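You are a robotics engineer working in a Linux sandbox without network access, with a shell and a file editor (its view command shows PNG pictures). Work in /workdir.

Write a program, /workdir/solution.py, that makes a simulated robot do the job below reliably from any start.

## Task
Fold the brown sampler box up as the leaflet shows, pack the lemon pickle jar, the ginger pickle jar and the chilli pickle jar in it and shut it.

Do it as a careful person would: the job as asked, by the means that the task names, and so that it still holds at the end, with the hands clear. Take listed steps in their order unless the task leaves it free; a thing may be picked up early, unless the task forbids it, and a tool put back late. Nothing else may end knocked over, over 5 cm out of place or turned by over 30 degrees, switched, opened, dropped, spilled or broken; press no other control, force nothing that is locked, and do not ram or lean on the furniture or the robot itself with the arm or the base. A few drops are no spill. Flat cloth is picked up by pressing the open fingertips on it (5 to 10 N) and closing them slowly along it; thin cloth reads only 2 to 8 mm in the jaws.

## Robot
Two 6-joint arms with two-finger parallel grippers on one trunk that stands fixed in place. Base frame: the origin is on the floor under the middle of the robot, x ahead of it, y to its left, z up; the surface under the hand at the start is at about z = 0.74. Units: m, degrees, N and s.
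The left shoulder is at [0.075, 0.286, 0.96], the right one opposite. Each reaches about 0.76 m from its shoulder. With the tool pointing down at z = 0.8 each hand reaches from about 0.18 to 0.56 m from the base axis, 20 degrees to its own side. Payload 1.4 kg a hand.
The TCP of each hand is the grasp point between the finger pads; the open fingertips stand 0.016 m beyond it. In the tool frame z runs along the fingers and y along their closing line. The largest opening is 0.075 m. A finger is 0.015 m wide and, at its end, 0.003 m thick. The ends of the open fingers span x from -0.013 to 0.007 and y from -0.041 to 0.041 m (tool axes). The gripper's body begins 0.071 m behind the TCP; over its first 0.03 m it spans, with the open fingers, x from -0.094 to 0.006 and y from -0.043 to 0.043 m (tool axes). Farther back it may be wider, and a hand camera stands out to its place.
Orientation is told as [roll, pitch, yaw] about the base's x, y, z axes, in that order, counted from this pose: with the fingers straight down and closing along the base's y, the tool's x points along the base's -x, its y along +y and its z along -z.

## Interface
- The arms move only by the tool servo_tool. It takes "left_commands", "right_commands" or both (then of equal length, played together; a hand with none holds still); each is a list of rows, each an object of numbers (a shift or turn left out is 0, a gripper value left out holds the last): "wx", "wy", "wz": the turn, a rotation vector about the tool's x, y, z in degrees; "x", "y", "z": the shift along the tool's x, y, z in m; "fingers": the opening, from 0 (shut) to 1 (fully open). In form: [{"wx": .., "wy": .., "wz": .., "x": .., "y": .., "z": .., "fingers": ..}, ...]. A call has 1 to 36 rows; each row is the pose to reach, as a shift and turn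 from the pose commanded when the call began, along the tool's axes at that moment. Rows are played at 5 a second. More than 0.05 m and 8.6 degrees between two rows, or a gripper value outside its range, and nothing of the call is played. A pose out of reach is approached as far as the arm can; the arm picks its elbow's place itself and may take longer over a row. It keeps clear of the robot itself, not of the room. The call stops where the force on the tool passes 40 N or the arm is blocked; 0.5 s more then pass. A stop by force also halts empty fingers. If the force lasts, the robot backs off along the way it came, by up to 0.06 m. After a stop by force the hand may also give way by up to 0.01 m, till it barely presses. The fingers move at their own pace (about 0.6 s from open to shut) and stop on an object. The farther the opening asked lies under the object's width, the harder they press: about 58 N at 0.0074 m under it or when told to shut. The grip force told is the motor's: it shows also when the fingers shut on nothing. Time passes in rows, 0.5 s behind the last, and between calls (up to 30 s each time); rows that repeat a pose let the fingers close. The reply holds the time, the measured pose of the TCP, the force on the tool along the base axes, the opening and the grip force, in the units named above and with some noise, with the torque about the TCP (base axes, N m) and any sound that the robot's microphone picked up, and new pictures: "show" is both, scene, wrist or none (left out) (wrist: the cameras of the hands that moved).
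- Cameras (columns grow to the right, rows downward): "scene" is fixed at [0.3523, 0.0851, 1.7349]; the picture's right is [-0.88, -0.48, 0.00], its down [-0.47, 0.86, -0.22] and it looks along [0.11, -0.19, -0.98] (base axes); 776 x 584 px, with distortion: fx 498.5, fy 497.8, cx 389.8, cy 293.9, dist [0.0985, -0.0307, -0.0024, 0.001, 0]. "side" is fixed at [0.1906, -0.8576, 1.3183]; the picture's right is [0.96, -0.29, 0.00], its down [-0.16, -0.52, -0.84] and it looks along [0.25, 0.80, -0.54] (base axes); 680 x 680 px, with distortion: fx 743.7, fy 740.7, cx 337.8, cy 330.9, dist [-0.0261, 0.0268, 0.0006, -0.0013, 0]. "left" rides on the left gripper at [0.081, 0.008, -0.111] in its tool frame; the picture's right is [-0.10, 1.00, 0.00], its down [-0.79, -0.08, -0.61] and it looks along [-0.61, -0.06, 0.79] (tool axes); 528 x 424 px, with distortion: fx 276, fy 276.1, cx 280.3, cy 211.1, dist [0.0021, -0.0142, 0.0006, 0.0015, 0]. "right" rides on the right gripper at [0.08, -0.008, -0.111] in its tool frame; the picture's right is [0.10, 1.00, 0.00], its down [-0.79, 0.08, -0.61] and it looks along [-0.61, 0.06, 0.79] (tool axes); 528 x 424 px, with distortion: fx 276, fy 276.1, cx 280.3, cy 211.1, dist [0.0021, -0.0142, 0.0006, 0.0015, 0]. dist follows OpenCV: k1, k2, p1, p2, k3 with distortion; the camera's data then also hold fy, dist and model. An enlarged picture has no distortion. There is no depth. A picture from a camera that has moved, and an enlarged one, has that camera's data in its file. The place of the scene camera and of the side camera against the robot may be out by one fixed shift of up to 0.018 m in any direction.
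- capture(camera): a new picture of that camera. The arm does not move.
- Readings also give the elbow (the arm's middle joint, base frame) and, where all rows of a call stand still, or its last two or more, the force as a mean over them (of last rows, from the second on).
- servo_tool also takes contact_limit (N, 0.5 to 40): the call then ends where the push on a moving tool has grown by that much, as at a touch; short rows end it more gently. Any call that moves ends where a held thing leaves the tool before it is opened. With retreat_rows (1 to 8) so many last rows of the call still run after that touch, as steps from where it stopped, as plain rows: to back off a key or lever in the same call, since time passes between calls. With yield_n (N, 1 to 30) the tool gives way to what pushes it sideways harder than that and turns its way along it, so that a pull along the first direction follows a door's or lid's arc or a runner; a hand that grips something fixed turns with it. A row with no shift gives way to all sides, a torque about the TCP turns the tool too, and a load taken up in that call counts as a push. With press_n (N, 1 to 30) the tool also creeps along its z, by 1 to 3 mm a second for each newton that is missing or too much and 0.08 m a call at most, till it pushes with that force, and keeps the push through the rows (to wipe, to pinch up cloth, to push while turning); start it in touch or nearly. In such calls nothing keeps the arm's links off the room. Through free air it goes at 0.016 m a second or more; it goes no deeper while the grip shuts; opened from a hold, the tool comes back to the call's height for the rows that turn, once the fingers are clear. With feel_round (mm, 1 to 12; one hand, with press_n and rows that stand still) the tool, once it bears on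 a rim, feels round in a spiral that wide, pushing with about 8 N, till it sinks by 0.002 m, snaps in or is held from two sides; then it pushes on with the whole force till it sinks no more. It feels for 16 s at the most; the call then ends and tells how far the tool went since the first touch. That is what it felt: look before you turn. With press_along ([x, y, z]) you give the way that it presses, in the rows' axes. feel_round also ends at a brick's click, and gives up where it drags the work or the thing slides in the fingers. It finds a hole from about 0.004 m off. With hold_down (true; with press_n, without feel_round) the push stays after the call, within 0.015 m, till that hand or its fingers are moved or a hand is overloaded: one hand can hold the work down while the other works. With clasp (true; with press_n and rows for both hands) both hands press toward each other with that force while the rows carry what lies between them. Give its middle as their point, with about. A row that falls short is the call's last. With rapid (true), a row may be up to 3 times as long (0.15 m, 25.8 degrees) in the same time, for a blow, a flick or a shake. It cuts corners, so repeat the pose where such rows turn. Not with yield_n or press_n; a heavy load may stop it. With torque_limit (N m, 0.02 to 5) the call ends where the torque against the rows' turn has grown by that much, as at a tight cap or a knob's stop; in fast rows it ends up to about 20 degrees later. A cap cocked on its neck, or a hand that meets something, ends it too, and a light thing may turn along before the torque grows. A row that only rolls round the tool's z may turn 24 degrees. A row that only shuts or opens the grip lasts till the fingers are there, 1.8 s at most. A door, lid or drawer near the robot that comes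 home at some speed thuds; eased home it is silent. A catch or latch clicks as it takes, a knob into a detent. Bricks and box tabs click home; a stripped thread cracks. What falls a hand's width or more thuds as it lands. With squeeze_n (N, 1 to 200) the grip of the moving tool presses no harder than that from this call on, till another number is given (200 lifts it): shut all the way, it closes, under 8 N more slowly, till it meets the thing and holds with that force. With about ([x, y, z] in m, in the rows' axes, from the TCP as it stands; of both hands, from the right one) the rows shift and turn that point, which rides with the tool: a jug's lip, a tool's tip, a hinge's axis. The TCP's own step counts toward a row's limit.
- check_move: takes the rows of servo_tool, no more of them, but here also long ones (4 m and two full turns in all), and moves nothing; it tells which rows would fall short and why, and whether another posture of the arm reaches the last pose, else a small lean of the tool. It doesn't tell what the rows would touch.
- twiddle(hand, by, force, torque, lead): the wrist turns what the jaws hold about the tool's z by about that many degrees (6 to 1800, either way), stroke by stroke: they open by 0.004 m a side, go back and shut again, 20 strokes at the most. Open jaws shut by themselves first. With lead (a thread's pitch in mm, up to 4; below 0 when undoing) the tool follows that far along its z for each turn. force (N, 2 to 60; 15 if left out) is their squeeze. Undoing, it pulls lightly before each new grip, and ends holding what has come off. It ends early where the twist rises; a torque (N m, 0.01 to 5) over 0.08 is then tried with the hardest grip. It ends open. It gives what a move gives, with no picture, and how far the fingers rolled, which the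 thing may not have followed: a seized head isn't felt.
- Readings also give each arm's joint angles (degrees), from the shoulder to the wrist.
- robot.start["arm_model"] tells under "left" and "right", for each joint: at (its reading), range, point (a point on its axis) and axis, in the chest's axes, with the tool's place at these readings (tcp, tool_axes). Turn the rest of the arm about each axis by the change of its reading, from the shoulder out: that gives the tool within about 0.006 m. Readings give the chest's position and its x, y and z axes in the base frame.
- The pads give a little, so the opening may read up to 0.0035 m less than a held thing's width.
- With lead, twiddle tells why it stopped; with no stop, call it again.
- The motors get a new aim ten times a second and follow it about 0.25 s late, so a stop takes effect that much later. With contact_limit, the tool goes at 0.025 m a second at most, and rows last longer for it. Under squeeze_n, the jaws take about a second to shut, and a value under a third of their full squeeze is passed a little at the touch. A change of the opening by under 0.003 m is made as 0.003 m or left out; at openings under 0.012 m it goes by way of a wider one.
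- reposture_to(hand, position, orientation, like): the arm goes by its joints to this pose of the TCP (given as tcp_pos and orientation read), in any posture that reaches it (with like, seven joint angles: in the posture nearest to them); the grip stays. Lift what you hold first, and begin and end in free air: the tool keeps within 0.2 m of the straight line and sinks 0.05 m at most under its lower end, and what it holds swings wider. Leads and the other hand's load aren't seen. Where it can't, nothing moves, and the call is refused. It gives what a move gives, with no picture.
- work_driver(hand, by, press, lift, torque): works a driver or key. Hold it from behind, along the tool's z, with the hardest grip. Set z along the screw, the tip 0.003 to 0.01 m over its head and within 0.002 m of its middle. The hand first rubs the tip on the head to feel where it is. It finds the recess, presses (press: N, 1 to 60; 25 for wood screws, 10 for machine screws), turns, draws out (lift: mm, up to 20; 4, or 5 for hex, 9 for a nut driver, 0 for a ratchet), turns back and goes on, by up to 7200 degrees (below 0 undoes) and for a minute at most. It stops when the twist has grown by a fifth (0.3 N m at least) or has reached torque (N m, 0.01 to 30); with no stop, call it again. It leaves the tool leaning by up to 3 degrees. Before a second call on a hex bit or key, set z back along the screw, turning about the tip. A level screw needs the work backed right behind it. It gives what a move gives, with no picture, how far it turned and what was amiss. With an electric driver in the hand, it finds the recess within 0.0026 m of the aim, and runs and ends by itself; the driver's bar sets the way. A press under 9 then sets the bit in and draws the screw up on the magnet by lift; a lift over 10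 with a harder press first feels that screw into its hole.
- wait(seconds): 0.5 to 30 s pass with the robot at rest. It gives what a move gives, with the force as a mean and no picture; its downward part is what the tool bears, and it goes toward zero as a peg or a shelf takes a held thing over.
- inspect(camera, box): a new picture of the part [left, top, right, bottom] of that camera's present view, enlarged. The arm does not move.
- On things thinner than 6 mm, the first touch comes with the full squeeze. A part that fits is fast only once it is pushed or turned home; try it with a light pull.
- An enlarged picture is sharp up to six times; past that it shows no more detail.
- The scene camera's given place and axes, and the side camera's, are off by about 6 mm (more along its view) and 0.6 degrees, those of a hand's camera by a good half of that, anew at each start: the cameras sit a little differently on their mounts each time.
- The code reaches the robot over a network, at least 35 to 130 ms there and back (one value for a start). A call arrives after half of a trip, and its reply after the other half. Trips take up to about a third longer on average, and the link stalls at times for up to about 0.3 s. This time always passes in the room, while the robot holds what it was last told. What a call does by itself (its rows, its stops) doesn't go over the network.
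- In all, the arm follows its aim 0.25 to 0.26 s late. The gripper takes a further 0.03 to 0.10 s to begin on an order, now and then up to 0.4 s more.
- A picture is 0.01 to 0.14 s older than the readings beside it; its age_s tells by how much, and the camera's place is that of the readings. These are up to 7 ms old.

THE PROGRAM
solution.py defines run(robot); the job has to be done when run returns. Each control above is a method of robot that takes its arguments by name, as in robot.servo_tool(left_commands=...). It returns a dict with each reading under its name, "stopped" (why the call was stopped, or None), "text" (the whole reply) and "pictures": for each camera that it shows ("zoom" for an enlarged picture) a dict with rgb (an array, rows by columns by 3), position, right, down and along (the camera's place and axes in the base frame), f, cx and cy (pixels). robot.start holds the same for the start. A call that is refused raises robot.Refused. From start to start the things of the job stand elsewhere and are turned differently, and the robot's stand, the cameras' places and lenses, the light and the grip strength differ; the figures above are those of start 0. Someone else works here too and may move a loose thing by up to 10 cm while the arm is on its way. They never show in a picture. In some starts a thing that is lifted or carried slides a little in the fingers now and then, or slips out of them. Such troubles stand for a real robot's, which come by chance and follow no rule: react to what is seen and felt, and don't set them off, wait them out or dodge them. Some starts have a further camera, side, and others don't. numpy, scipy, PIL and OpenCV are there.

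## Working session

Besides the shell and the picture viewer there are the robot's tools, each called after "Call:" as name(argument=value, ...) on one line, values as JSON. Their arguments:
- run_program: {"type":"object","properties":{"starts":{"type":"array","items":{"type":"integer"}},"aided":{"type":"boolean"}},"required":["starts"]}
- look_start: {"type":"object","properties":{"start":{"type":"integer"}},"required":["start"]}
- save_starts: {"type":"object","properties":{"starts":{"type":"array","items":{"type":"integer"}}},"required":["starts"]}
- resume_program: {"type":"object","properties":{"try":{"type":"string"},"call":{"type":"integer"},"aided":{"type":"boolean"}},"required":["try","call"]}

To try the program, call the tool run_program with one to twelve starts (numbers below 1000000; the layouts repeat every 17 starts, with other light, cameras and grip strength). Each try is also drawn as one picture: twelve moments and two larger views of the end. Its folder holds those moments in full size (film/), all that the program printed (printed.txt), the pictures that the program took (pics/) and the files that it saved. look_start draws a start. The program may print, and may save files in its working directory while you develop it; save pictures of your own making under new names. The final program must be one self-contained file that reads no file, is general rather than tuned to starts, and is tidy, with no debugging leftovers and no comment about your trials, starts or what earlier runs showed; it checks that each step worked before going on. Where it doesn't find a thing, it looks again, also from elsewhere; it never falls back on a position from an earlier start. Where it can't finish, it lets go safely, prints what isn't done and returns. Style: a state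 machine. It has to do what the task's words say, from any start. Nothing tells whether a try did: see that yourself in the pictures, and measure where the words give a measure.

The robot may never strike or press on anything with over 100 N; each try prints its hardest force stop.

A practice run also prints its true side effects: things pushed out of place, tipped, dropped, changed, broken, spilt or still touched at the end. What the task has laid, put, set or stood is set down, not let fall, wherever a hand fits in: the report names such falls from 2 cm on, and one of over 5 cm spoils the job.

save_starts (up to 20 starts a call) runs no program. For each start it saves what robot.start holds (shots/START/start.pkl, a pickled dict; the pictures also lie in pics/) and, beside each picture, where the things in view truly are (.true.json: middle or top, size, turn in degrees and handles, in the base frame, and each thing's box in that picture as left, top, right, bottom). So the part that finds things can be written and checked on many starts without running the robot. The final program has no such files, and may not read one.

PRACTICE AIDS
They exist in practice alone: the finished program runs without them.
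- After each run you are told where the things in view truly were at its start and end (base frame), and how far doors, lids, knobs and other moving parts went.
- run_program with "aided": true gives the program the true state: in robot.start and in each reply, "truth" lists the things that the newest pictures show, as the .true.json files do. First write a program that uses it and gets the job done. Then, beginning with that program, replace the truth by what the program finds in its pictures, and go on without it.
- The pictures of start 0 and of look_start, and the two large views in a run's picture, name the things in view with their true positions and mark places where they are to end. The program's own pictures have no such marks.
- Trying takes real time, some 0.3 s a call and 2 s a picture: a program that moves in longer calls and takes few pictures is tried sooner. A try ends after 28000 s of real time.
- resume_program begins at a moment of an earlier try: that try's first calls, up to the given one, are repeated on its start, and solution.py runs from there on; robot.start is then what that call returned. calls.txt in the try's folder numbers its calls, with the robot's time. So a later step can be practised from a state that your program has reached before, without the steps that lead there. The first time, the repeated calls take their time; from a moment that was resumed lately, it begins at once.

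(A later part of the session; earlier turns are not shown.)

```bash
cd /workdir; cat src/m4_job.py; cat src/dry.py
```

```text
# ---------------------------------------------------------------- the job

# Where the box is worked on (x, y, heading), so that both arms reach the part in hand.
EAR_PLACE = (0.385, -0.075, 54)
ROLL_PLACE = (0.35, -0.11, 55)
WING_PLACE = (0.41, -0.03, 62)
SHUT_PLACE = (0.40, -0.025, 73)
REST = {'left': Aim(np.array([0.27, 0.27, 0.95]), facing(0)), 'right': Aim(np.array([0.27, -0.42, 0.95]), facing(0))}
SHUT = Aim(opening=0)


def raised(aim, millimetres, opening=None):
    return Aim(aim.tip + UP * millimetres / 1000, aim.R, aim.opening if opening is None else opening)


def withdrawn(aim, millimetres, opening=None):
    return Aim(aim.tip - aim.R[:, 2] * millimetres / 1000, aim.R, aim.opening if opening is None else opening)


class Hands:
    """Moves and looks that all steps of the job share."""

    def __init__(self, robot):
        self.tracker = Tracker()
        self.rig = Rig(robot, self.tracker)
        self.arms = self.rig.arms
        self.jars, self.done = {}, set()

    def go(self, hand, aims, **options):
        self.rig.move({hand: aims}, **options)

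    def planner(self, hand, opening, without=None, load=0):
        return Planner(self.rig, hand, [place for jar, place in self.jars.items() if jar != without], opening, load)

    def travel(self, hand, goal, carrying=None):
        """Goes to an aim by a way that keeps clear of everything."""
        arm = self.arms[hand]
        q, margin, _ = arm.solve(goal)
        require(margin > 0, 'a pose is out of reach')
        opening = arm.width if goal.opening is None else goal.opening
        postures, cut = self.planner(hand, max(opening, arm.width), carrying, 0.035 if carrying else 0).route(q)
        require(cut < 0.15, f'the {hand} hand finds no free way')
        aims = [arm.true_pose(q, *arm.chain.forward(q)[:2])._replace(opening=goal.opening) for q in postures[:-1]]
        self.go(hand, aims + [goal], holding=bool(carrying))

    def rest(self, hand):
        if np.linalg.norm(self.arms[hand].pose.tip - REST[hand].tip) > 0.03:
            self.travel(hand, REST[hand])

    def look(self, camera):
        return self.tracker.observe(self.rig.view(camera, self.tracker.box.point((-60, 0, 30))))

    def search(self, headings):
        """Finds the box anew in the fixed camera's picture."""
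        view, tracker = self.rig.view('scene'), self.tracker
        before, best = (tracker.x.copy(), tracker.P.copy()), None
        for place in spot_box(view.picture, tracker.eye(view), tracker.surface(), tracker.box.origin, headings):
            tracker.put(*place, 10)
            fit = tracker.observe(view)
            score = fit and (fit['support'] - 0.5) @ fit['weight']
            if fit and (best is None or score > best[0]):
                best = score, tracker.x, tracker.P
            tracker.x, tracker.P = before[0].copy(), before[1].copy()
        require(best, 'the box is not to be seen')
        tracker.x, tracker.P = best[1:]

    def locate(self, *cameras):
        """Looks at the box with these cameras, and searches for it if they do not show it where it was."""
        if not any([self.look(camera) for camera in cameras]):
            self.search(self.tracker.heading + np.arange(-40, 41, 5))
            for camera in cameras:
                self.look(camera)

    def approach(self, hand, goal, *cameras):
        """Goes to goal() and looks, until that place holds still."""
        for _ in range(3):
            aim = goal()
            self.travel(hand, aim)
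            self.locate(*cameras, hand)
            if np.linalg.norm(goal().tip - aim.tip) < 0.015:
                return
        raise Trouble('the box does not stay where it was seen')

    def pinch(self, hand, aim, thinnest, thickest, what):
        self.go(hand, [aim._replace(opening=0)] * 3, squeeze_n=200)
        require(thinnest < self.arms[hand].width < thickest, f'{what} is not in the jaws')

    def squeeze(self, hand, newtons):
        """Shuts the jaws with a limited force, until they have come to rest."""
        arm = self.arms[hand]
        for _ in range(5):
            before = arm.width
            self.go(hand, [SHUT], squeeze_n=newtons)
            if arm.grip > 0.75 * newtons and abs(arm.width - before) < 2 or arm.width < 1:
                break

    def hold_down(self, hand, u, v, pitch):
        """Pins the blank to the table with the shut fingertips."""
        tip = self.tracker.box.point((u, v, 3))
        aim = Aim(tip, facing(self.arms[hand].radial(tip), pitch), 0)
        self.travel(hand, raised(aim, 60))
        self.go(hand, [raised(aim, z) for z in (25, 12, 6, 2)] + [aim._replace(force=-UP * n) for n in (6, 12, 18)])

    def lift_off(self, hand, millimetres=70):
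        self.go(hand, [raised(self.arms[hand].pose, z) for z in (10, millimetres)])

    def grip_on_box(self, hand):
        """A function that gives the hand's aim for a frame of the box that it holds."""
        box, grip = self.tracker.box, self.arms[hand].pose
        return lambda to: Aim(to.point(box.local(grip.tip)), to.axes @ box.axes.T @ grip.R)

    def carry(self, hand, place):
        """Slides the box, which the hand has pinched, to another place."""
        aim_for, begin = self.grip_on_box(hand), (*self.tracker.box.origin[:2], self.tracker.heading)
        aims = [raised(aim_for(lying(*at)), 2) for at in np.linspace(begin, place, 7)]
        self.go(hand, aims + [raised(aims[-1], -2)], pace=0.5)
        self.tracker.put(*place, 5)


class Job(Hands):
    """The state machine: each state does one step, checks it and names the next state."""

    def survey(self):
        for hand in HANDS:
            self.rest(hand)
        self.search(np.arange(-180, 180, 5))
        self.locate('scene')
        for hand, views in (('right', ((40, 0, 35), (20, 20, -35))), ('left', ((60, 20, 35), (90, 30, -35)))):
            for u, v, lean in views:
                tip = self.tracker.box.point((u, v, 130))
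                tip[:2] += np.clip((0.38, -0.03) - tip[:2], -0.08, 0.08)
                R = facing(self.arms[hand].radial(tip), 10) @ rot([1, 0, 0], lean * 0.6) @ rot(UP, lean)
                self.travel(hand, Aim(tip, R, 75))
                self.locate(hand)
            self.rest(hand)
        return self.clear_table

    # ---- side walls

    def side(self, s, u=0):
        return self.tracker.box.crease((u, s * 81.5, HALF), (0, s, 0), (-1, 0, 0))

    def claw_room(self, s, u):
        crease = self.side(s, u)
        aims = [crease.finger(np.array([-14, 0, z]), 87, 74) for z in (60, 0)] + [crease.finger(np.zeros(3), 145, 45)]
        return min(25, self.planner('right', 74).rate(aims, ignore=('table', 'card')))

    def side_walls(self):
        while todo := [s for s in (-1, 1) if SIDES[s] + ' wall' not in self.done]:
            room, s, u = max(((self.claw_room(s, u), s, u) for u in (0, -25, 25, -50) for s in todo), key=lambda option: option[0])
            require(room > -30, 'no side wall is within reach')
            self.approach('right', lambda: self.side(s, u).finger(np.array([-14, 0, 60]), 86.5, 73.5), 'scene')
            self.claw(self.side(s, u))
            crease = self.side(s, u)
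            self.go('right', [crease.astride(88, 14, 3), crease.astride(88, 14, 15)])
            self.pinch('right', crease.astride(88, 0, 15), 1, 4.5, 'the side wall')
            self.tracker.expect(SIDES[s] + ' wall', 88, 3)
            self.tracker.loosen(6)
            self.locate('right')
            if len(todo) == 2:
                self.carry('right', EAR_PLACE)
                self.locate('right')
            crease = self.side(s, self.tracker.box.local(self.arms['right'].pose.tip)[0])
            self.go('right', [crease.astride(angle, 0, 15) for angle in steps(88, 128) + [128] * 5 + steps(128, 82)])
            require(self.arms['right'].width > 1, 'the side wall slipped out of the jaws')
            self.go('right', [crease.astride(82, 30, 17), crease.astride(82, 30, 25), crease.astride(82, 30, 95)])
            self.tracker.expect(SIDES[s] + ' wall', 76, 5)
            self.tracker.loosen(4)
            self.locate('right', 'scene')
            require(self.tracker.angle(SIDES[s] + ' wall') > 62, 'the side wall does not stay up')
            self.done.add(SIDES[s] + ' wall')
        return self.ears

    def claw(self, crease):
        """Raises a flat wall: one finger stands in the crease, the other hooks the edge, and the hand leans inward."""
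        arm, lean = self.arms['right'], 86.5

        def stand(tip, lean, gap, newtons=0, opening=None):
            return crease.finger(np.asarray(tip, float), lean, gap, opening, force=-UP * newtons)

        self.go('right', [stand((-14, 0, z), lean, 73.5) for z in (25, 12, 6, 2)] + [stand((-14, 0, 0), lean, 73.5, n) for n in (10, 20, 20)]
                + [stand((-12, 0, 0), lean, 61.5, 22), stand((-5, 0, 0), lean, 53.5, 28)])
        self.squeeze('right', 24)
        for _ in range(4):
            width = arm.width
            if width < 8:
                break
            tip = crease.local(arm.pose.tip) - (width / 2, 0, 0)
            self.go('right', [stand(tip, angle, width, 28, 0) for angle in [lean + 2] + steps(lean + 2, 145, 6) + [145] * 3])
            require(arm.width > width - 10, 'the finger slipped off the side wall')
            lean, inward = 89, tip - (7, 0, 0)
            self.go('right', [stand(tip, 145, 57.5, 14)] * 2 + [stand(tip + UP * 5, 145, 59.5)]
                    + [stand(inward + UP * 7, angle, 65.5) for angle in steps(145, lean)]
                    + [stand(inward, lean, 63.5, 14), stand(inward, lean, width + 5, 28)])
            self.squeeze('right', 24)
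        require(1 < arm.width < 8, 'the side wall did not rise')

    # ---- ears

    def ears(self):
        for hand, s, end in (('right', -1, 'back'), ('right', 1, 'back'), ('right', -1, 'front'), ('left', 1, 'front')):
            ear = f'{SIDES[s]} {end} ear'
            if ear in self.done:
                continue
            if hand == 'left':
                self.lift_off('left')
                self.rest('left')
                self.hold_down('right', -150, -30, 10)
            elif self.arms['left'].pose.tip[2] > TABLE + 0.02:
                self.rest('right')
                self.hold_down('left', 165, 50, 30)
            self.approach(hand, lambda: self.ear_aims(s, end)[0])
            self.go(hand, self.ear_aims(s, end))
            self.tracker.expect(ear, 90 if end == 'back' else 80, 8)
            self.tracker.loosen(2, **{SIDES[s] + ' wall': 3})
            self.locate(hand, 'scene')
            require(self.tracker.angle(ear) > (84 if end == 'back' else 62), f'the {ear} does not stay in')
            self.done.add(ear)
        self.lift_off('right')
        return self.roll_front

    def ear_aims(self, s, end):
        """One finger stays outside the side wall while the other sweeps the ear round and squeezes it against the wall."""
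        back, wall = end == 'back', self.tracker.angle(SIDES[s] + ' wall')
        crease, beyond = self.side(s, -83.2 if back else 83.2), ALONG * (1 if back else -1)

        def finger(along, inside, pitch, height=24, gap=None, force=None):
            tip = way(wall) * height + way(wall + 90) * inside + beyond * along
            return crease.finger(tip, wall, max(0, inside + 9) if gap is None else gap, pitch=pitch, force=force)

        def sweep(angle, height=24):
            c, n = cs(angle)
            pitch = 8 + 22 * ramp(angle, 0, 90) if back else 8
            push = (way(wall + 90) * c - beyond * n) * 2.5 * ramp(angle, 0, 60)
            return finger(40 * c + (20 if back else 8) * ramp(angle, 0, 70), 40 * n - 9 * max(c, -0.2), pitch, height, force=push)

        aims = [sweep(-15, 90), sweep(-15, 45)] + [sweep(angle) for angle in [-15] + steps(-15, 150, 10)]
        if back:
            return aims + [finger(-30, 20, 30), finger(-41, 12, 30)] + [finger(-41, 4.5, 30, gap=6)._replace(opening=0)] * 4 \
                + [finger(-41, 14, 30)] * 2 + [finger(-41, 14, 25, 60), finger(-30, 14, 10, 100)]
        return aims + [aims[-1]] * 4 + [finger(-27, 30, 8), finger(-27, 30, 8, 60), finger(-27, 30, 8, 100)]

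    # ---- front wall

    def front(self, v=0):
        return self.tracker.box.crease((86.5, v, HALF), (1, 0, 0), ALONG)

    def roll_front(self):
        def far_wall(angle, opening, radius=20, force=None):
            return self.side(-1, -35).astride(angle, opening, radius, 20, force)

        def behind(front, roll, lean, gap=0):
            """The inner finger behind the inner wall, with the front wall at one angle and the roll at another."""
            tip = way(front) * 49.1 + way(front + roll / 2) * 6.9 + way(front + roll) * 33 + way(front + roll - 90) * 3
            return self.front(25).finger(tip, lean, gap, pitch=12)

        def low(u, z):
            return self.front(25).jaws((u - 86.5, 0, z - HALF), 47, 0, 12)

        self.rest('left')
        self.approach('right', lambda: far_wall(self.tracker.angle('far wall'), 40, 90))
        wall = self.tracker.angle('far wall')
        self.go('right', [far_wall(wall, 40)])
        self.pinch('right', far_wall(wall, 0), 1, 4.5, 'the far wall')
        self.carry('right', ROLL_PLACE)
        self.locate('right', 'scene')
        self.approach('left', lambda: low(205, 70))
        grip = self.arms['right'].pose
        self.go('right', [raised(grip, 28)], pace=0.25)
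        self.go('left', [low(212, 40), low(210, 10), low(175, 8)])
        self.go('right', [raised(grip, 14), grip, far_wall(88, 0), far_wall(88, 0, force=-way(90) * 15)], pace=0.3)
        self.go('left', [behind(a, a / 4, 47 + a * 0.13) for a in steps(5, 90, 7)]
                + [behind(90, roll, 60, min(65, (roll - 22) * 1.2)) for roll in steps(22, 90)]
                + [behind(90, 90 + 45 * k, 60 + 25 * k, 65 - 28 * k) for k in np.linspace(0, 1, 8)]
                + [behind(90, 135 + 40 * k, 85 + 5 * k, 37 - 24 * k) for k in np.linspace(0, 1, 8)])
        self.pinch('left', Aim(), 7.5, 12, 'the rolled front wall')
        for name, angle in (('front', 90), ('top', 72), ('inner', 108), ('near wall', 89), ('far wall', 89), ('near front ear', 90), ('far front ear', 90)):
            self.tracker.expect(name, angle, 2)
        self.go('right', [far_wall(88, 0), far_wall(88, 25), far_wall(88, 25), far_wall(88, 25, 100)])
        return self.lock_front

    def on_roll(self, v, z, opening, pitch):
        return self.front(v).jaws((-3.5, 0, z - HALF), 90, opening, pitch)

    def lock_front(self):
        """The left hand keeps the roll together while the right fingertips press its tabs into the slots."""
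        def on_top(z, newtons=0):
            return self.tracker.box.aim((80, -48, z), (0, 0.1, -1), (-1, 0, 0), 0, -UP * newtons)

        self.tracker.loosen(3)
        self.locate('left')
        self.go('left', [self.on_roll(25, 20, 12, 12)] * 2 + [self.on_roll(42, 22, 12, 35)])
        self.squeeze('left', 10)
        self.approach('right', lambda: on_top(85))
        self.rig.heard = ''
        self.go('right', [on_top(z) for z in (66, 60, 56)] + [on_top(53, n) for n in (4, 8, 12)])
        for newtons in (18, 24, 29, 34):
            self.go('right', [on_top(52, newtons - 3), on_top(52, newtons), on_top(52, newtons)])
            if 'click' in self.rig.heard:
                break
        self.go('right', [on_top(55), on_top(100)])
        require('click' in self.rig.heard, 'the tabs did not click into their slots')
        self.tracker.expect('top', 80, 0.5)
        self.tracker.expect('inner', 100, 0.5)
        return self.back_wall

    # ---- back wall and lid

    def back_wall(self):
        """Creases the lid and then the back wall by tipping the tray over them while they lie on the table."""
        self.rest('right')
        self.go('left', [self.on_roll(42, 22, 13, 35)] * 2 + [self.on_roll(15, 12, 13, 25)])
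        self.pinch('left', self.on_roll(15, 12, 0, 25), 7.5, 12, 'the front wall')
        box, aim_for = self.tracker.box, self.grip_on_box('left')

        def tipped(angle, pivot, slide, newtons=0):
            axes, edge = box.axes @ rot(ALONG, -angle), box.point((pivot + slide, 0, 0))
            aim = aim_for(Frame(edge - axes[:, 0] * pivot / 1000, axes))
            return aim._replace(force=-UP * newtons, at=edge)

        self.go('left', [tipped(a, -135.4, 200 * ramp(a, 0, 70)) for a in steps(0, 92, 5) + [92] * 4]
                + [tipped(a, -135.4, 130 + 70 * a / 92) for a in steps(92, 0, 6)])
        self.go('left', [tipped(a, -86.5, 130, 6 * ramp(a, 0, 25)) for a in steps(0, 88, 5) + [88] * 4]
                + [tipped(a, -86.5, 130 - 50 * ramp(a, 60, 0), 2 * ramp(a, 40, 88)) for a in steps(88, 0, 6)])
        require(self.arms['left'].width > 7, 'the box slipped out of the jaws')
        self.tracker.put(*box.point((80, 0, 0))[:2], self.tracker.heading, 6)
        self.carry('left', WING_PLACE)
        self.tracker.expect('back', 42, 6)
        self.tracker.expect('lid', 42, 8)
        self.locate('scene', 'left')
        require(self.tracker.angle('back') > 22, 'the back wall does not stay up')
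        return self.wings

    def clear_table(self):
        return self.side_walls

    def wings(self):
        return None
# offline dry run: perfect robot, reports joint margins and gaps per call
import pickle,sys,glob,json,inspect as _i
exec(''.join(open('src/'+f).read()+'\n\n' for f in ('m0_geo.py','m1_box.py','m2_see.py','m3_rig.py','m4_job.py')))
np.set_printoptions(precision=0,suppress=True,linewidth=200)
class Fake:
    def __init__(s,i):
        s.start=pickle.load(open(f'shots/{i}/start.pkl','rb')); s.last=dict(s.start); s.n=0
    def servo_tool(s,**kw):
        s.n+=1; out=''
        for h in HANDS:
            if h+'_commands' not in kw: continue
            a=job.arms[h]; tip0,R0=a.command; p0=tip0-R0[:,2]*TIP; q=a.q; Q=[]; ms=[]; w=a.width; W=[]; pr=np.zeros(6)
            for r in kw[h+'_commands']:
                v=np.array([r[k] for k in ('x','y','z','wx','wy','wz')]); R=R0@turn(v[3:]*RAD); p=p0+R0@v[:3]
                if np.linalg.norm(v[:3]-pr[:3])>.05 or np.linalg.norm(rotvec(turn(pr[3:]*RAD).T@turn(v[3:]*RAD)))>8.6*RAD: out+=' ROW TOO LONG'
                pr=v; q,m=a.chain.inverse(p+R[:,2]*TIP,R,q); Q.append(q); ms.append(m); w=r.get('fingers',w/75)*75; W.append(w)
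            G={}
            for qq,ww in zip(Q,W):
                for k,g in job.planner(h,ww).gaps(qq[None]).items(): G[k]=min(G.get(k,1e9),g[0]*1000)
            k=int(np.argmin(ms)); bad={k:round(g) for k,g in G.items() if g<LIM and k not in ('table','card')}
            fr=[f for f in _i.stack() if hasattr(Job,f.function) and not hasattr(Hands,f.function)][0]
            if bad or min(ms)<6: out+=' %s:%d %s m%.0f %s %s'%(fr.function,fr.lineno-OFF,h[0],ms[k],np.degrees(Q[k]) if ms[k]<6 else '',bad)
            s.last.update({h+'_tcp_pos':p,h+'_orientation':Rotation.from_matrix(R@DOWN).as_euler('xyz',degrees=True),h+'_joint angles':np.degrees(np.insert(q,2,0)),h+'_width':max(w,2)/1000,h+'_grip_force':30})
        if out: print(s.n,out)
        return dict(s.last,stopped=None,text='click')
    def wait(s,seconds): return dict(s.last,stopped=None,text='')
OFF=sum(open('src/'+f).read().count('\n')+2 for f in ('m0_geo.py','m1_box.py','m2_see.py','m3_rig.py')); LIM=12
def require(c,p):
    if not c and ('reach' in p or 'way' in p and 'stay' not in p): print('  REQ',p,_i.stack()[2].function)
i=int(sys.argv[1]); job=Job(Fake(i)); T={}
for f in glob.glob(f'shots/{i}/pics/*.true.json'):
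    d=json.load(open(f))
    for t in (d if isinstance(d,list) else d['things']): T[t['name']]=t
b=T['brown sampler box']; job.tracker.put(*b['centre'][:2],b['yaw']-90,1)
Hands.look=lambda s,c:True; Hands.search=lambda s,h:None
if len(sys.argv)>2: exec(sys.argv[2])
st=job.survey
while st: st=st()
print('calls',job.rig.robot.n)
```

```bash
cd /workdir; cat lib1.py; echo ------; cat prim.py
```

```text
import math, pickle
import numpy as np, cv2
from scipy.spatial.transform import Rotation as Rot
np.set_printoptions(precision=4, suppress=True, linewidth=160)
DOWN = np.diag([-1.0, 1.0, -1.0])
HANDS = ('left', 'right')
def unit(v):
    v = np.asarray(v, float); return v / np.linalg.norm(v)
def rot(axis, deg):
    return Rot.from_rotvec(unit(axis) * math.radians(deg)).as_matrix()
def rpy(r, p, y):
    return Rot.from_euler('xyz', [r, p, y], degrees=True).as_matrix() @ DOWN
def to_rpy(R):
    return Rot.from_matrix(R @ DOWN).as_euler('xyz', degrees=True)
def rvec(R):
    return np.degrees(Rot.from_matrix(R).as_rotvec())

class Kin:
    """Forward and inverse kinematics of one arm, from the robot's own arm model."""
    USED = [0, 1, 3, 4, 5, 6]
    def __init__(s, model, chest):
        s.q0 = np.radians(np.array(model['at'])[s.USED])
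        s.lim = np.radians(np.array(model['range'])[s.USED])
        s.pt = np.array(model['point'])[s.USED] + chest
        s.ax = np.array([unit(model['axis'][i]) for i in s.USED])
        s.tcp = np.array(model['tcp']) + chest
        U, _, V = np.linalg.svd(np.array(model['tool_axes']).T)
        s.R0 = U @ V
        s.K = [np.array([[0, -a[2], a[1]], [a[2], 0, -a[0]], [-a[1], a[0], 0]]) for a in s.ax]
    def fk(s, q):
        R = np.eye(3); t = np.zeros(3); pts = []; axs = []
        for i in range(6):
            pts.append(R @ s.pt[i] + t); axs.append(R @ s.ax[i])
            d = q[i] - s.q0[i]; K = s.K[i]
            Q = np.eye(3) + math.sin(d) * K + (1 - math.cos(d)) * (K @ K)
            t = t + R @ (s.pt[i] - Q @ s.pt[i]); R = R @ Q
        return R @ s.tcp + t, R @ s.R0, np.array(pts), np.array(axs)
    def jac(s, q):
        p, R, pts, axs = s.fk(q)
        return p, R, np.vstack([np.cross(axs, p - pts).T, axs.T])
    def seed(s, p, R):
        best = None
        for j6 in (0, -1.3, 1.3):
            w = p - R[:, 2] * .15 - s.pt[0]; q = np.array([math.atan2(w[1], w[0]), .6, 1.7, .5, 1.57, j6]); q[0] *= np.sign(s.ax[0][2])
            q, m = s.ik(p, R, q)
            if best is None or m > best[1]: best = q, m
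            if m > 0: break
        return best[0]
    def ik(s, p, R, q=None):
        q = np.array(s.q0 if q is None else q, float)
        for _ in range(60):
            p1, R1, J = s.jac(q)
            e = np.r_[p - p1, 0.2 * Rot.from_matrix(R @ R1.T).as_rotvec()]
            if np.linalg.norm(e) < 1e-4: break
            J[3:] *= 0.2
            dq = np.linalg.solve(J.T @ J + 1e-4 * np.eye(6), J.T @ e)
            q += dq * min(1, 0.4 / np.abs(dq).max()); q[2] = max(q[2], 0.01)
        q = (q + math.pi) % (2 * math.pi) - math.pi
        margin = np.degrees(np.minimum(q - s.lim[:, 0], s.lim[:, 1] - q))
        return q, (margin.min() if np.linalg.norm(e) < 1e-3 else -99)

STIFF = np.array([250, 400, 350, 11, 12, 10.0])
TIP = 0.016
class Short(Exception): pass
def W(p=None, R=None, f=None, F=None, at=None): return (p, R, f, F, at)
class Rig:
    def __init__(s, robot, start):
        import glob
        s.robot = robot; s.last = robot.start; s.rec = []; s.allow = False; s.k = 0
        s.shot = pickle.load(open('/workdir/shots/%d/start.pkl' % start, 'rb')); s.cams = s.shot['pictures']
        s.kin = {h: Kin(s.shot['arm_model'][h], np.array([0, 0, .96])) for h in HANDS}
        s.cmd = {h: s.meas(h) for h in HANDS}
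        if s.last['time'] > .5:
            best = None
            for f in sorted(glob.glob('/workdir/runs/*_start%d/rec.pkl' % start)):
                for cmd, l in pickle.load(open(f, 'rb')):
                    d = abs(l['time'] - s.last['time']) * .005 + sum(np.linalg.norm(np.array(l[h + '_tcp_pos']) - s.last[h + '_tcp_pos']) for h in HANDS)
                    if best is None or d <= best[0]: best = (d, cmd, f)
            s.cmd = dict(best[1]); print('resumed', round(best[0], 4), best[2])
        s.see(robot.capture(camera='scene')['truth'])
    def see(s, truth):
        s.truth = truth
        if any(t['name'] == 'brown sampler box' for t in truth): s.B = Box(truth)
        s.ang = {**getattr(s, 'ang', {}), **{t['name'][18:]: t['now'] for t in truth if 'now' in t}}
    def meas(s, h): return np.array(s.last[h + '_tcp_pos']), rpy(*s.last[h + '_orientation'])
    def q(s, h): return np.radians(np.array(s.last[h + '_joint angles'])[Kin.USED])
    def force(s, h): return np.array(s.last[h + '_ft_force'])
    def torque(s, h): return np.array(s.last[h + '_torque'])
    def width(s, h): return s.last[h + '_width']
    def grip(s, h): return s.last[h + '_grip_force']
    def loaded(s, h, p, R, F, at):
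        k = s.kin[h]; q, _ = k.ik(p, R, s.q(h)); p0, R0, J = k.jac(q)
        at = p + R[:, 2] * TIP if at is None else at
        p1, R1 = k.fk(q + J.T @ np.r_[F, np.cross(at - p, F)] / STIFF)[:2]
        return p + p1 - p0, R1 @ R0.T @ R
    def dense(s, h, way, step, turn):
        p0, R0 = s.cmd[h]; out = []
        for p1, R1, f, F, at in way:
            p1 = p0 if p1 is None else np.asarray(p1, float); R1 = R0 if R1 is None else R1
            if F is not None: p1, R1 = s.loaded(h, p1, R1, np.asarray(F, float), at)
            rv = Rot.from_matrix(R0.T @ R1).as_rotvec()
            n = max(1, math.ceil(np.linalg.norm(p1 - p0) / step - 1e-6), math.ceil(math.degrees(np.linalg.norm(rv)) / turn - 1e-6))
            for k in range(1, n + 1):
                out.append((p0 + (p1 - p0) * k / n, R0 @ Rot.from_rotvec(rv * k / n).as_matrix(), f))
            p0, R0 = p1, R1
        return out
    def go(s, h=None, way=None, step=0.04, turn=8.5, say=None, **kw):
        if h: kw[h] = way
        ways = {h: s.dense(h, kw.pop(h), step, turn) for h in HANDS if h in kw}
        n = max(len(w) for w in ways.values())
        for h in ways: ways[h] += [ways[h][-1]] * (n - len(ways[h]))
        for a in range(0, n, 36):
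            args = dict(kw)
            for h, w in ways.items():
                p0, R0 = s.cmd[h]; rows = []
                for p, R, f in w[a:a + 36]:
                    row = dict(zip(('x', 'y', 'z', 'wx', 'wy', 'wz'), map(float, [*(R0.T @ (p - p0)), *rvec(R0.T @ R)])))
                    if f is not None: row['fingers'] = float(min(1, max(0, f / .075)))
                    rows.append(row)
                args[h + '_commands'] = rows
            s.last = s.robot.servo_tool(**args)
            odd = [l for l in s.last['text'].split('\n') if not l.startswith(('left_', 'right_', 'chest', 'time', 'left joints', 'right joints', 'stops so far'))]
            bad = s.last['stopped'] or 'out of reach' in s.last['text']; soft = 'held thing left' in s.last['text']
            for h, w in ways.items():
                s.cmd[h] = s.meas(h) if bad else w[a:a + 36][-1][:2]
            s.rec.append((dict(s.cmd), {k: v for k, v in s.last.items() if k != 'pictures'})); pickle.dump(s.rec, open('rec.pkl', 'wb'))
            if odd: print('   !', ' | '.join(odd).replace('out of reach, approached as far as the arm can','OOR').replace('; the commanded pose is now the measured one','').replace(' (the readings are from after the stop)','')[:230])
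            if soft:
                k = int(s.last['text'].split('stopped in row ')[1].split()[0]); return s.go(say=say, **kw, **{h: [W(p, R, f) for p, R, f in w[min(a + k, n - 1):]] for h, w in ways.items()})
            if bad and not s.allow:
                for h in ways: s.tell(h, say or '')
                raise Short()
            if bad: break
        if say is not None:
            for h in ways: s.tell(h, say)
        return s.last
    def tell(s, h, say=''):
        p, R = s.meas(h); B = s.B; r = lambda x, n=0: ' '.join(('%%.%df' % n) % v for v in x)
        print('%-7s t%.1f %s tip(%s) z(%s) F(%s) T(%s) w%.1f g%.0f' % (say, s.last['time'], h[0], r(B.L(p + R[:, 2] * TIP)), r(B.R.T @ R[:, 2], 2), r(B.R.T @ s.force(h)), r(B.R.T @ s.torque(h), 1), s.width(h) * 1000, s.grip(h)))
    def look(s, cam, centre=(0, 0, 20), half=.16, box=None, name=''):
        if cam in HANDS: box = box or (70, 50, 490, 386)
        else:
            c = s.cams[cam]; X = s.B.P(*centre); uv = project(c, X); r = half * c['f'] / ((X - c['position']) @ c['along'])
            H, Wd = c['rgb'].shape[:2]; rx = r * Wd / H
            box = [max(0, uv[0] - rx), max(0, uv[1] - r), min(Wd, uv[0] + rx), min(H, uv[1] + r)]
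        out = s.robot.inspect(camera=cam, box=[int(b) for b in box]); p = out['pictures']['zoom']; s.see(out['truth'])
        cv2.imwrite('a%02d.png' % s.k, p['rgb'][:, :, ::-1]); print('  >>', s.k, name, angles(out['truth'])); s.k += 1
        return p
    def squeeze(s, h, n, tries=5):
        for i in range(tries):
            w0 = s.width(h); s.go(h, [W(f=0)], squeeze_n=n)
            if s.grip(h) > .75 * n and abs(s.width(h) - w0) < .002 or s.width(h) < .001: break
        s.tell(h, 'squeeze')
class Box:
    def __init__(s, truth):
        T = {t['name']: t for t in truth}; b = T['brown sampler box']
        s.c = np.array([*b['centre'][:2], 0.74]); s.R = rot([0, 0, 1], b['yaw'] - 90)
    def P(s, u, v, z=0): return s.c + s.R @ np.array([u, v, z]) / 1000
    def D(s, u, v, z=0): return s.R @ unit([u, v, z])
    def L(s, p): return s.R.T @ (p - s.c) * 1000
def frame(z, x):
    z = unit(z); x = unit(np.asarray(x, float) - z * (z @ x)); return np.stack([x, np.cross(z, x), z], 1)
UP = np.array([0, 0, 1.0])
class Hinge:
    """O on the crease, o outward, n inside normal, cam = side of the camera along the crease."""
    def __init__(s, O, o, n, cam): s.O, s.o, s.n, s.x = O, o, n, cam
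    def dir(s, e): return s.o * math.cos(math.radians(e)) + s.n * math.sin(math.radians(e))
    def R(s, e, pitch=0):
        c, t = math.cos(math.radians(pitch)), math.sin(math.radians(pitch))
        return frame(-s.dir(e) * c - s.x * t, s.x)
    def pt(s, a, b=0): return s.O + (s.o * a + s.n * b) / 1000
    def inner(s, tip, e, w, f=None, F=None, pitch=0, at=None):
        R = s.R(e, pitch); mid = tip + s.dir(e - 90) * w / 2000
        return W(mid - R[:, 2] * TIP, R, (w if f is None else f) / 1000, F, mid if at == 'mid' else tip)
    def arc(s, e, f, r=22, pitch=0, F=None, side=0):
        R = s.R(e, pitch); return W(s.O + s.dir(e) * r / 1000 + s.dir(e + 90) * side / 1000 - R[:, 2] * TIP, R, f / 1000, F)
def steps(a, b, d=8): return list(np.linspace(a, b, int(math.ceil(abs(b - a) / d)) + 1))[1:]
def project(p, X):
    d = X - p['position']; z = d @ p['along']; x = d @ p['right'] / z; y = d @ p['down'] / z
    if 'dist' in p:
        k1, k2, p1, p2, k3 = p['dist']; r = x * x + y * y; f = 1 + k1 * r + k2 * r * r + k3 * r ** 3
        x, y = x * f + 2 * p1 * x * y + p2 * (r + 2 * x * x), y * f + p1 * (r + 2 * y * y) + 2 * p2 * x * y
    return np.stack([p['f'] * x + p['cx'], p.get('fy', p['f']) * y + p['cy']], -1)

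_seen = {}
def angles(truth):
    out = {t['name'][18:].replace('left ', 'L').replace('right ', 'R').replace('front ear','fe').replace('back ear','be').replace('lid wing','wing').replace(' wall','').replace('wall ','').replace('lid flap','flap'): t['now'] for t in truth if 'now' in t}
    txt = ' '.join('%s=%.0f' % (k, v) for k, v in sorted(out.items()) if abs(v - _seen.get(k, 0)) > 1)
    _seen.update({k: v for k, v in out.items() if abs(v - _seen.get(k, 0)) > 1})
    for t in truth:
        if t['name'] == 'brown sampler box':
            b = np.r_[np.array(t['centre']) * 1000, t['yaw'] - 90, t['tilt']]
            if np.abs(b - _seen.get('box', 0)).max() > 1.5: txt += ' box ' + ' '.join('%.0f' % x for x in b); _seen['box'] = b
    return txt
import builtins
_log = open('log.txt', 'w')
def print(*a): builtins.print(*a, file=_log, flush=True)
def run(robot):
    try: main(robot)
    except Short: print('MOVE FELL SHORT')
------
def tips(g, h, H):
    p, R = g.meas(h); y = R[:, 1] * np.sign(R[:, 1] @ H.o); m = p + R[:, 2] * TIP
    return m - y * g.width(h) / 2, m + y * g.width(h) / 2
def claw(g, h, H, L, top=145, P=28, S=24, stages=5, e=87.0, look=False):
    """H.O on the card's mid plane at the crease, L = flap width"""
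    w = min(75, L + 24); a0 = L + 10 - w
    g.go(h, [H.inner(H.pt(a0, 25), e, w), H.inner(H.pt(a0, 6), e, w)])
    def press(a, e, w, n=P): return H.inner(H.pt(a, 0), e, w, F=-H.n * n, at='mid')
    g.go(h, [H.inner(H.pt(a0, 1), e, w), press(a0, e, w, 10), press(a0, e, w, 20)], say='press')
    axis = np.cross(H.o, H.n)
    for i in range(6):
        F = g.force(h) @ H.n; cp = (g.torque(h) @ axis) / max(F, 5) * 1000
        print('   cp', round(cp), round(F), e)
        if -w * .25 < cp < w * .2: break
        e += 1.0 if cp > 0 else -1.0
        g.go(h, [press(a0, e, w, 20)])
    e -= 1
    g.go(h, [press(-12, e, L + 12, P * .8), press(-5, e, L + 4, P)], say='close')
    g.squeeze(h, S)
    for stage in range(stages):
        tip = tips(g, h, H)[0]; w = g.width(h) * 1000
        if w < 8: break
        g.go(h, [H.inner(tip, x, w, 0, F=-H.n * P) for x in [e + 2] + steps(e + 2, top, 6) + [top] * 3], say='lift')
        if look: g.look(h)
        if g.width(h) * 1000 < w - 10: return False
        e = 89; back = tip - H.o * .007
        g.go(h, [H.inner(tip, top, L + 8, F=-H.n * P * .5)] * 2 + [H.inner(tip + H.n * .005, top, L + 10)] + [H.inner(back + H.n * .007, x, L + 16) for x in steps(top, e)], say='back')
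        if look: g.look(h)
        g.go(h, [H.inner(back, e, L + 14, F=-H.n * P * .5), H.inner(back, e, w + 5, F=-H.n * P)]); g.squeeze(h, S)
        if look: g.look(h)
    return g.width(h) < .008
def bend(g, h, H, e, top, back, hold, pitch=0, r=15):
    g.go(h, [H.arc(e, 14, r=2), H.arc(e, 14, r=r, pitch=pitch), H.arc(e, 0, r=r, pitch=pitch), H.arc(e, 0, r=r, pitch=pitch)], squeeze_n=200, say='pinch')
    g.go(h, [H.arc(x, 0, r=r, pitch=pitch) for x in steps(e, top)], say='bend')
    if hold: g.robot.wait(seconds=hold)
    g.look(h, name='bent')
    g.go(h, [H.arc(x, 0, r=r, pitch=pitch) for x in steps(top, back)] + [H.arc(back, 30, r=r + 5, pitch=pitch), H.arc(back, 30, r=75, pitch=pitch)], say='back'); g.look(h, name='free')
def finger_cloud():
    pts = []
    for t in np.arange(0, 72, 2.0):
        y = 2.5 + .19 * t if t < 25 else 7.3 + .47 * (t - 25)
        for x, k in ((5, 1), (-7, 1), (-7 - t / 2, .7), (-7 - t, .4)): pts += [(x, y * k, -t), (x, -y * k, -t)]
    return np.array(pts) / 1000
FINGER = finger_cloud()
def pushing(H, e, R, r, s, span, L, M, f=0):
    """finger behind the flap at angle e; contact about r mm from the crease, tip s mm along H.x; flap reaches span along H.x"""
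    d, m = H.dir(e), H.dir(e + 90); P = FINGER @ R.T
    pd, pm, pa = P @ d * 1000, P @ m * 1000, P @ H.x * 1000 + s
    rt = r
    for _ in range(3):
        ok = (pa > span[0]) & (pa < span[1]) & (pd + rt < L); ok[:2] = True
        top = pm[ok].max(); wt = np.exp((pm[ok] - top) / 3); wt /= wt.sum(); rt = r - wt @ pd[ok]
    tip = H.O + (d * rt + H.x * s - m * (top + 1.5)) / 1000
    return W(tip - R[:, 2] * TIP, R, f, m * M / r * 1000 if M else None, tip + wt @ P[ok])
def tipW(tip, R, f=0, F=None): return W(np.asarray(tip) - R[:, 2] * TIP, R, f, F)
def up(g, h, z=.86):
    p, R = g.cmd[h]; return W([p[0], p[1], max(p[2], z)], R)
def land(g, h, tip, R, f=0, n=18):
    g.go(h, [tipW(tip + UP * z / 1000, R, f) for z in (16, 12, 9, 6, 3, 0, -2)])
    for i in range(3):
        if g.force(h)[2] > 8 or g.meas(h)[0][2] - g.cmd[h][0][2] > .003: break
        g.go(h, [W(g.cmd[h][0] - UP * .002), W(g.cmd[h][0] - UP * .004)])
    p, Rm = g.meas(h); tip = np.r_[tip[:2], (p + Rm[:, 2] * TIP)[2]]
    g.go(h, [tipW(tip, R, f, F=-UP * n)], say='land'); return tip
def hold(g, h, tip, R, n=18):
    g.go(h, [up(g, h), tipW(tip + UP * .11, R), tipW(tip + UP * .02, R)]); return land(g, h, tip, R, 0, n)
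def margin(g, h, way): return round(min(g.kin[h].ik(w[0], w[1], g.q(h))[1] for w in way))
def ear(g, h, t, s, R, top=140, lean=8, r=38, e0=-22):
    B = g.B; ax = B.D(0, s * math.sin(math.radians(lean)), math.cos(math.radians(lean)))
    H = Hinge(B.P(t * 83.2, s * 81.5, 1.5), B.D(t, 0), np.cross(B.D(1, 0), ax) * s, ax)
    way = [pushing(H, e, R, r, 24, (0, 48), 57, 0.1 * min(1, max(0, e) / 90)) for e in [e0] + steps(e0, top, 9)]
    print('ear margin', margin(g, h, way))
    g.go(h, [up(g, h), W(way[0][0] + UP * .04, R, 0), way[0]], say='by ear')
    g.go(h, way + [way[-1]] * 5, say='ear'); g.look('side', name='ear bent')
    back = [pushing(H, e, R, 38, 28, (0, 48), 57, 0) for e in steps(top, 70, 15)]
    g.go(h, back + [W(back[-1][0] + UP * .06, R)], say='off')
def yawR(az, pitch=0):
    """tool down, camera behind, facing azimuth az, pointing forward by pitch"""
    return rot(UP, az) @ rot([0, 1, 0], -pitch) @ DOWN
BASE = {'left': np.array([.06, .3, 0]), 'right': np.array([.06, -.3, 0])}
def radial(h, p): d = p - BASE[h]; return math.degrees(math.atan2(d[1], d[0]))
def refresh(g): g.see(g.robot.capture(camera='scene')['truth']); return g.B
def carry(g, h, c, u, lift=.003):
    B = g.B; p, R = g.cmd[h]; u0 = math.degrees(math.atan2(B.R[1, 0], B.R[0, 0])); way = [W(p + UP * lift, R)]
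    for k in np.linspace(0, 1, 9)[1:]:
        Q = rot(UP, (u - u0) * k); way.append(W(B.c + (np.r_[c, .74] - B.c) * k + Q @ (p - B.c) + UP * lift, Q @ R))
    g.go(h, way + [W(way[-1][0] - UP * lift, way[-1][1])], step=.02, turn=5, say='carry')
def off(g, h, to=None, R=None):
    p, R0 = g.cmd[h]; way = [W(p + UP * .02, R0), W([p[0], p[1], max(p[2] + .02, .85)], R0)]
    g.go(h, way + ([tipW(to, R0 if R is None else R)] if to is not None else []))
def chain(H, a, psi, r, out=1.5):
    return H.O + (H.dir(a) * 49.1 + H.dir(a + psi / 2) * 6.9 + H.dir(a + psi) * r + H.dir(a + psi - 90) * out) / 1000
def cs(a): return math.cos(math.radians(a)), math.sin(math.radians(a))
def lidline(B, back, lid):
    """lid hinge point, direction along the lid, inside normal"""
    c, s = cs(back); O = B.P(-86.5 - 48.9 * c, 0, 1.5 + 48.9 * s); c, s = cs(back + lid)
    return O, B.D(-c, 0, s), B.D(s, 0, c)
def wingW(B, back, lid, s, a, kap, f, sl=122, r=20, out=0):
    O, ax, n = lidline(B, back, lid); c, t = cs(a); d = B.D(0, s) * c + n * t; ck, sk = cs(kap)
    R = frame(-(ax * ck + d * sk), ax * sk - d * ck)
    return tipW(O + B.D(0, s) * .077 + ax * sl / 1000 + d * r / 1000 - R[:, 2] * out / 1000, R, f / 1000)
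def tilt(g, h, a):
    B = g.B; p, R = g.cmd[h]; O = B.P(88, 0, 0)
    return [W(O + Q @ (p - O), Q @ R) for Q in [rot(B.D(0, 1), x) for x in steps(0, a, 4)]]
def fly(g, h, *targets):
    k = g.kin[h]; q0, _ = k.ik(*g.cmd[h], g.q(h)); out = []
    for w in targets:
        q1, m = k.ik(w[0], w[1], k.seed(w[0], w[1]))
        if m < 1: print('fly margin', round(m), np.degrees(q1).round())
        n = int(np.degrees(np.abs(q1 - q0)).max() / 7) + 1
        out += [W(*k.fk(q0 + (q1 - q0) * i / n)[:2], w[2]) for i in range(1, n)] + [w]; q0 = q1
    return out
def flapW(B, back, lid, a, pitch, f, v=25, r=18, out=0):
    O, ax, n = lidline(B, back, lid); H = Hinge(O + ax * .163 + B.D(0, 1) * v / 1000, ax, n, B.D(0, 1))
    w = H.arc(a, f, r=r, pitch=pitch); return W(w[0] - w[1][:, 2] * out / 1000, w[1], w[2])
def wingS(B, back, lid, s, v, nin, nout, f=None, sl=122):
    O, ax, n = lidline(B, back, lid); R = frame(-ax, -B.D(0, s))
    return tipW(O + B.D(0, s) * v / 1000 + ax * sl / 1000 + n * (nin + nout) / 2000, R, (nin - nout if f is None else f) / 1000)
def lidpose(g):
    from scipy.optimize import least_squares
    T = {t['name'][18:]: t for t in g.truth}
    def res(x):
        O, ax, n = lidline(g.B, *x); r = [(x[0] - 30) * .02, (x[1] - 40) * .02]
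        if 'lid' in T: r += [*(O + ax * .0815 - T['lid']['centre']) * 1000, (x[1] - T['lid']['now']) * 3]
        if 'back wall' in T: r += [(x[0] - T['back wall']['now']) * 3]
        if 'lid flap' in T: c, s = cs(T['lid flap']['now']); r += [*(O + ax * (.163 + .02 * c) + n * .02 * s - T['lid flap']['centre']) * 1000]
        return r
    x = least_squares(res, [30, 40]); print('   lid', x.x.round(), round(x.cost)); return x.x
def cornerW(B, a, lean, F=None, w=70, d=16, push=0):
    c, s = cs(a); C = B.P(-86.5 - 49.5 * c - 2 * s + push, 0, 1.5 + 49.5 * s - c); c, s = cs(lean)
    R = frame(B.D(s, 0, -c), B.D(-1, 0)); tip = C + R[:, 2] * d / 1000 + R[:, 0] * (7 + d) / 1000
    return W(tip - R[:, 2] * TIP, R, w / 1000, F, C)
def tuckW(B, th, a, e=50, r=27, w=42, v=0):
    c, s = cs(th); E = B.P(-86.5 + 163 * c, v, 50.4 + 163 * s); c, s = cs(th - a); tip = E + B.D(c, 0, s) * r / 1000 + B.D(-s, 0, c) * .003
    c, s = cs(e); R = frame(B.D(-c, 0, -s), B.D(0, 1)); return W(tip + B.D(-s, 0, c) * w / 2000 - R[:, 2] * TIP, R, w / 1000)
def packjar(g, h, c, pitch, to):
    B = g.B; c = np.r_[c, .766]; R = yawR(radial(h, c), pitch)
    g.go(h, fly(g, h, W(c + UP * .1 - R[:, 2] * .03, R, .075)) + [W(c - R[:, 2] * .05, R), W(c, R)], say='at jar')
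    g.go(h, [W(f=0)] * 3, say='grip'); g.go(h, [W(c + UP * .09, R)]); g.robot.wait(seconds=1)
    az = math.degrees(math.atan2(B.R[1, 0], B.R[0, 0])) - 90; R2 = yawR(az, pitch); p = B.P(*to, 30)
    g.go(h, [W(p + UP * .09, R2), W(p + UP * .02, R2), W(p + UP * .005, R2), W(p, R2), W(p, R2)], say='set')
    g.go(h, [W(f=.054)] * 2 + [W(p + UP * .05, R2), W(p + UP * .11, R2)])
```

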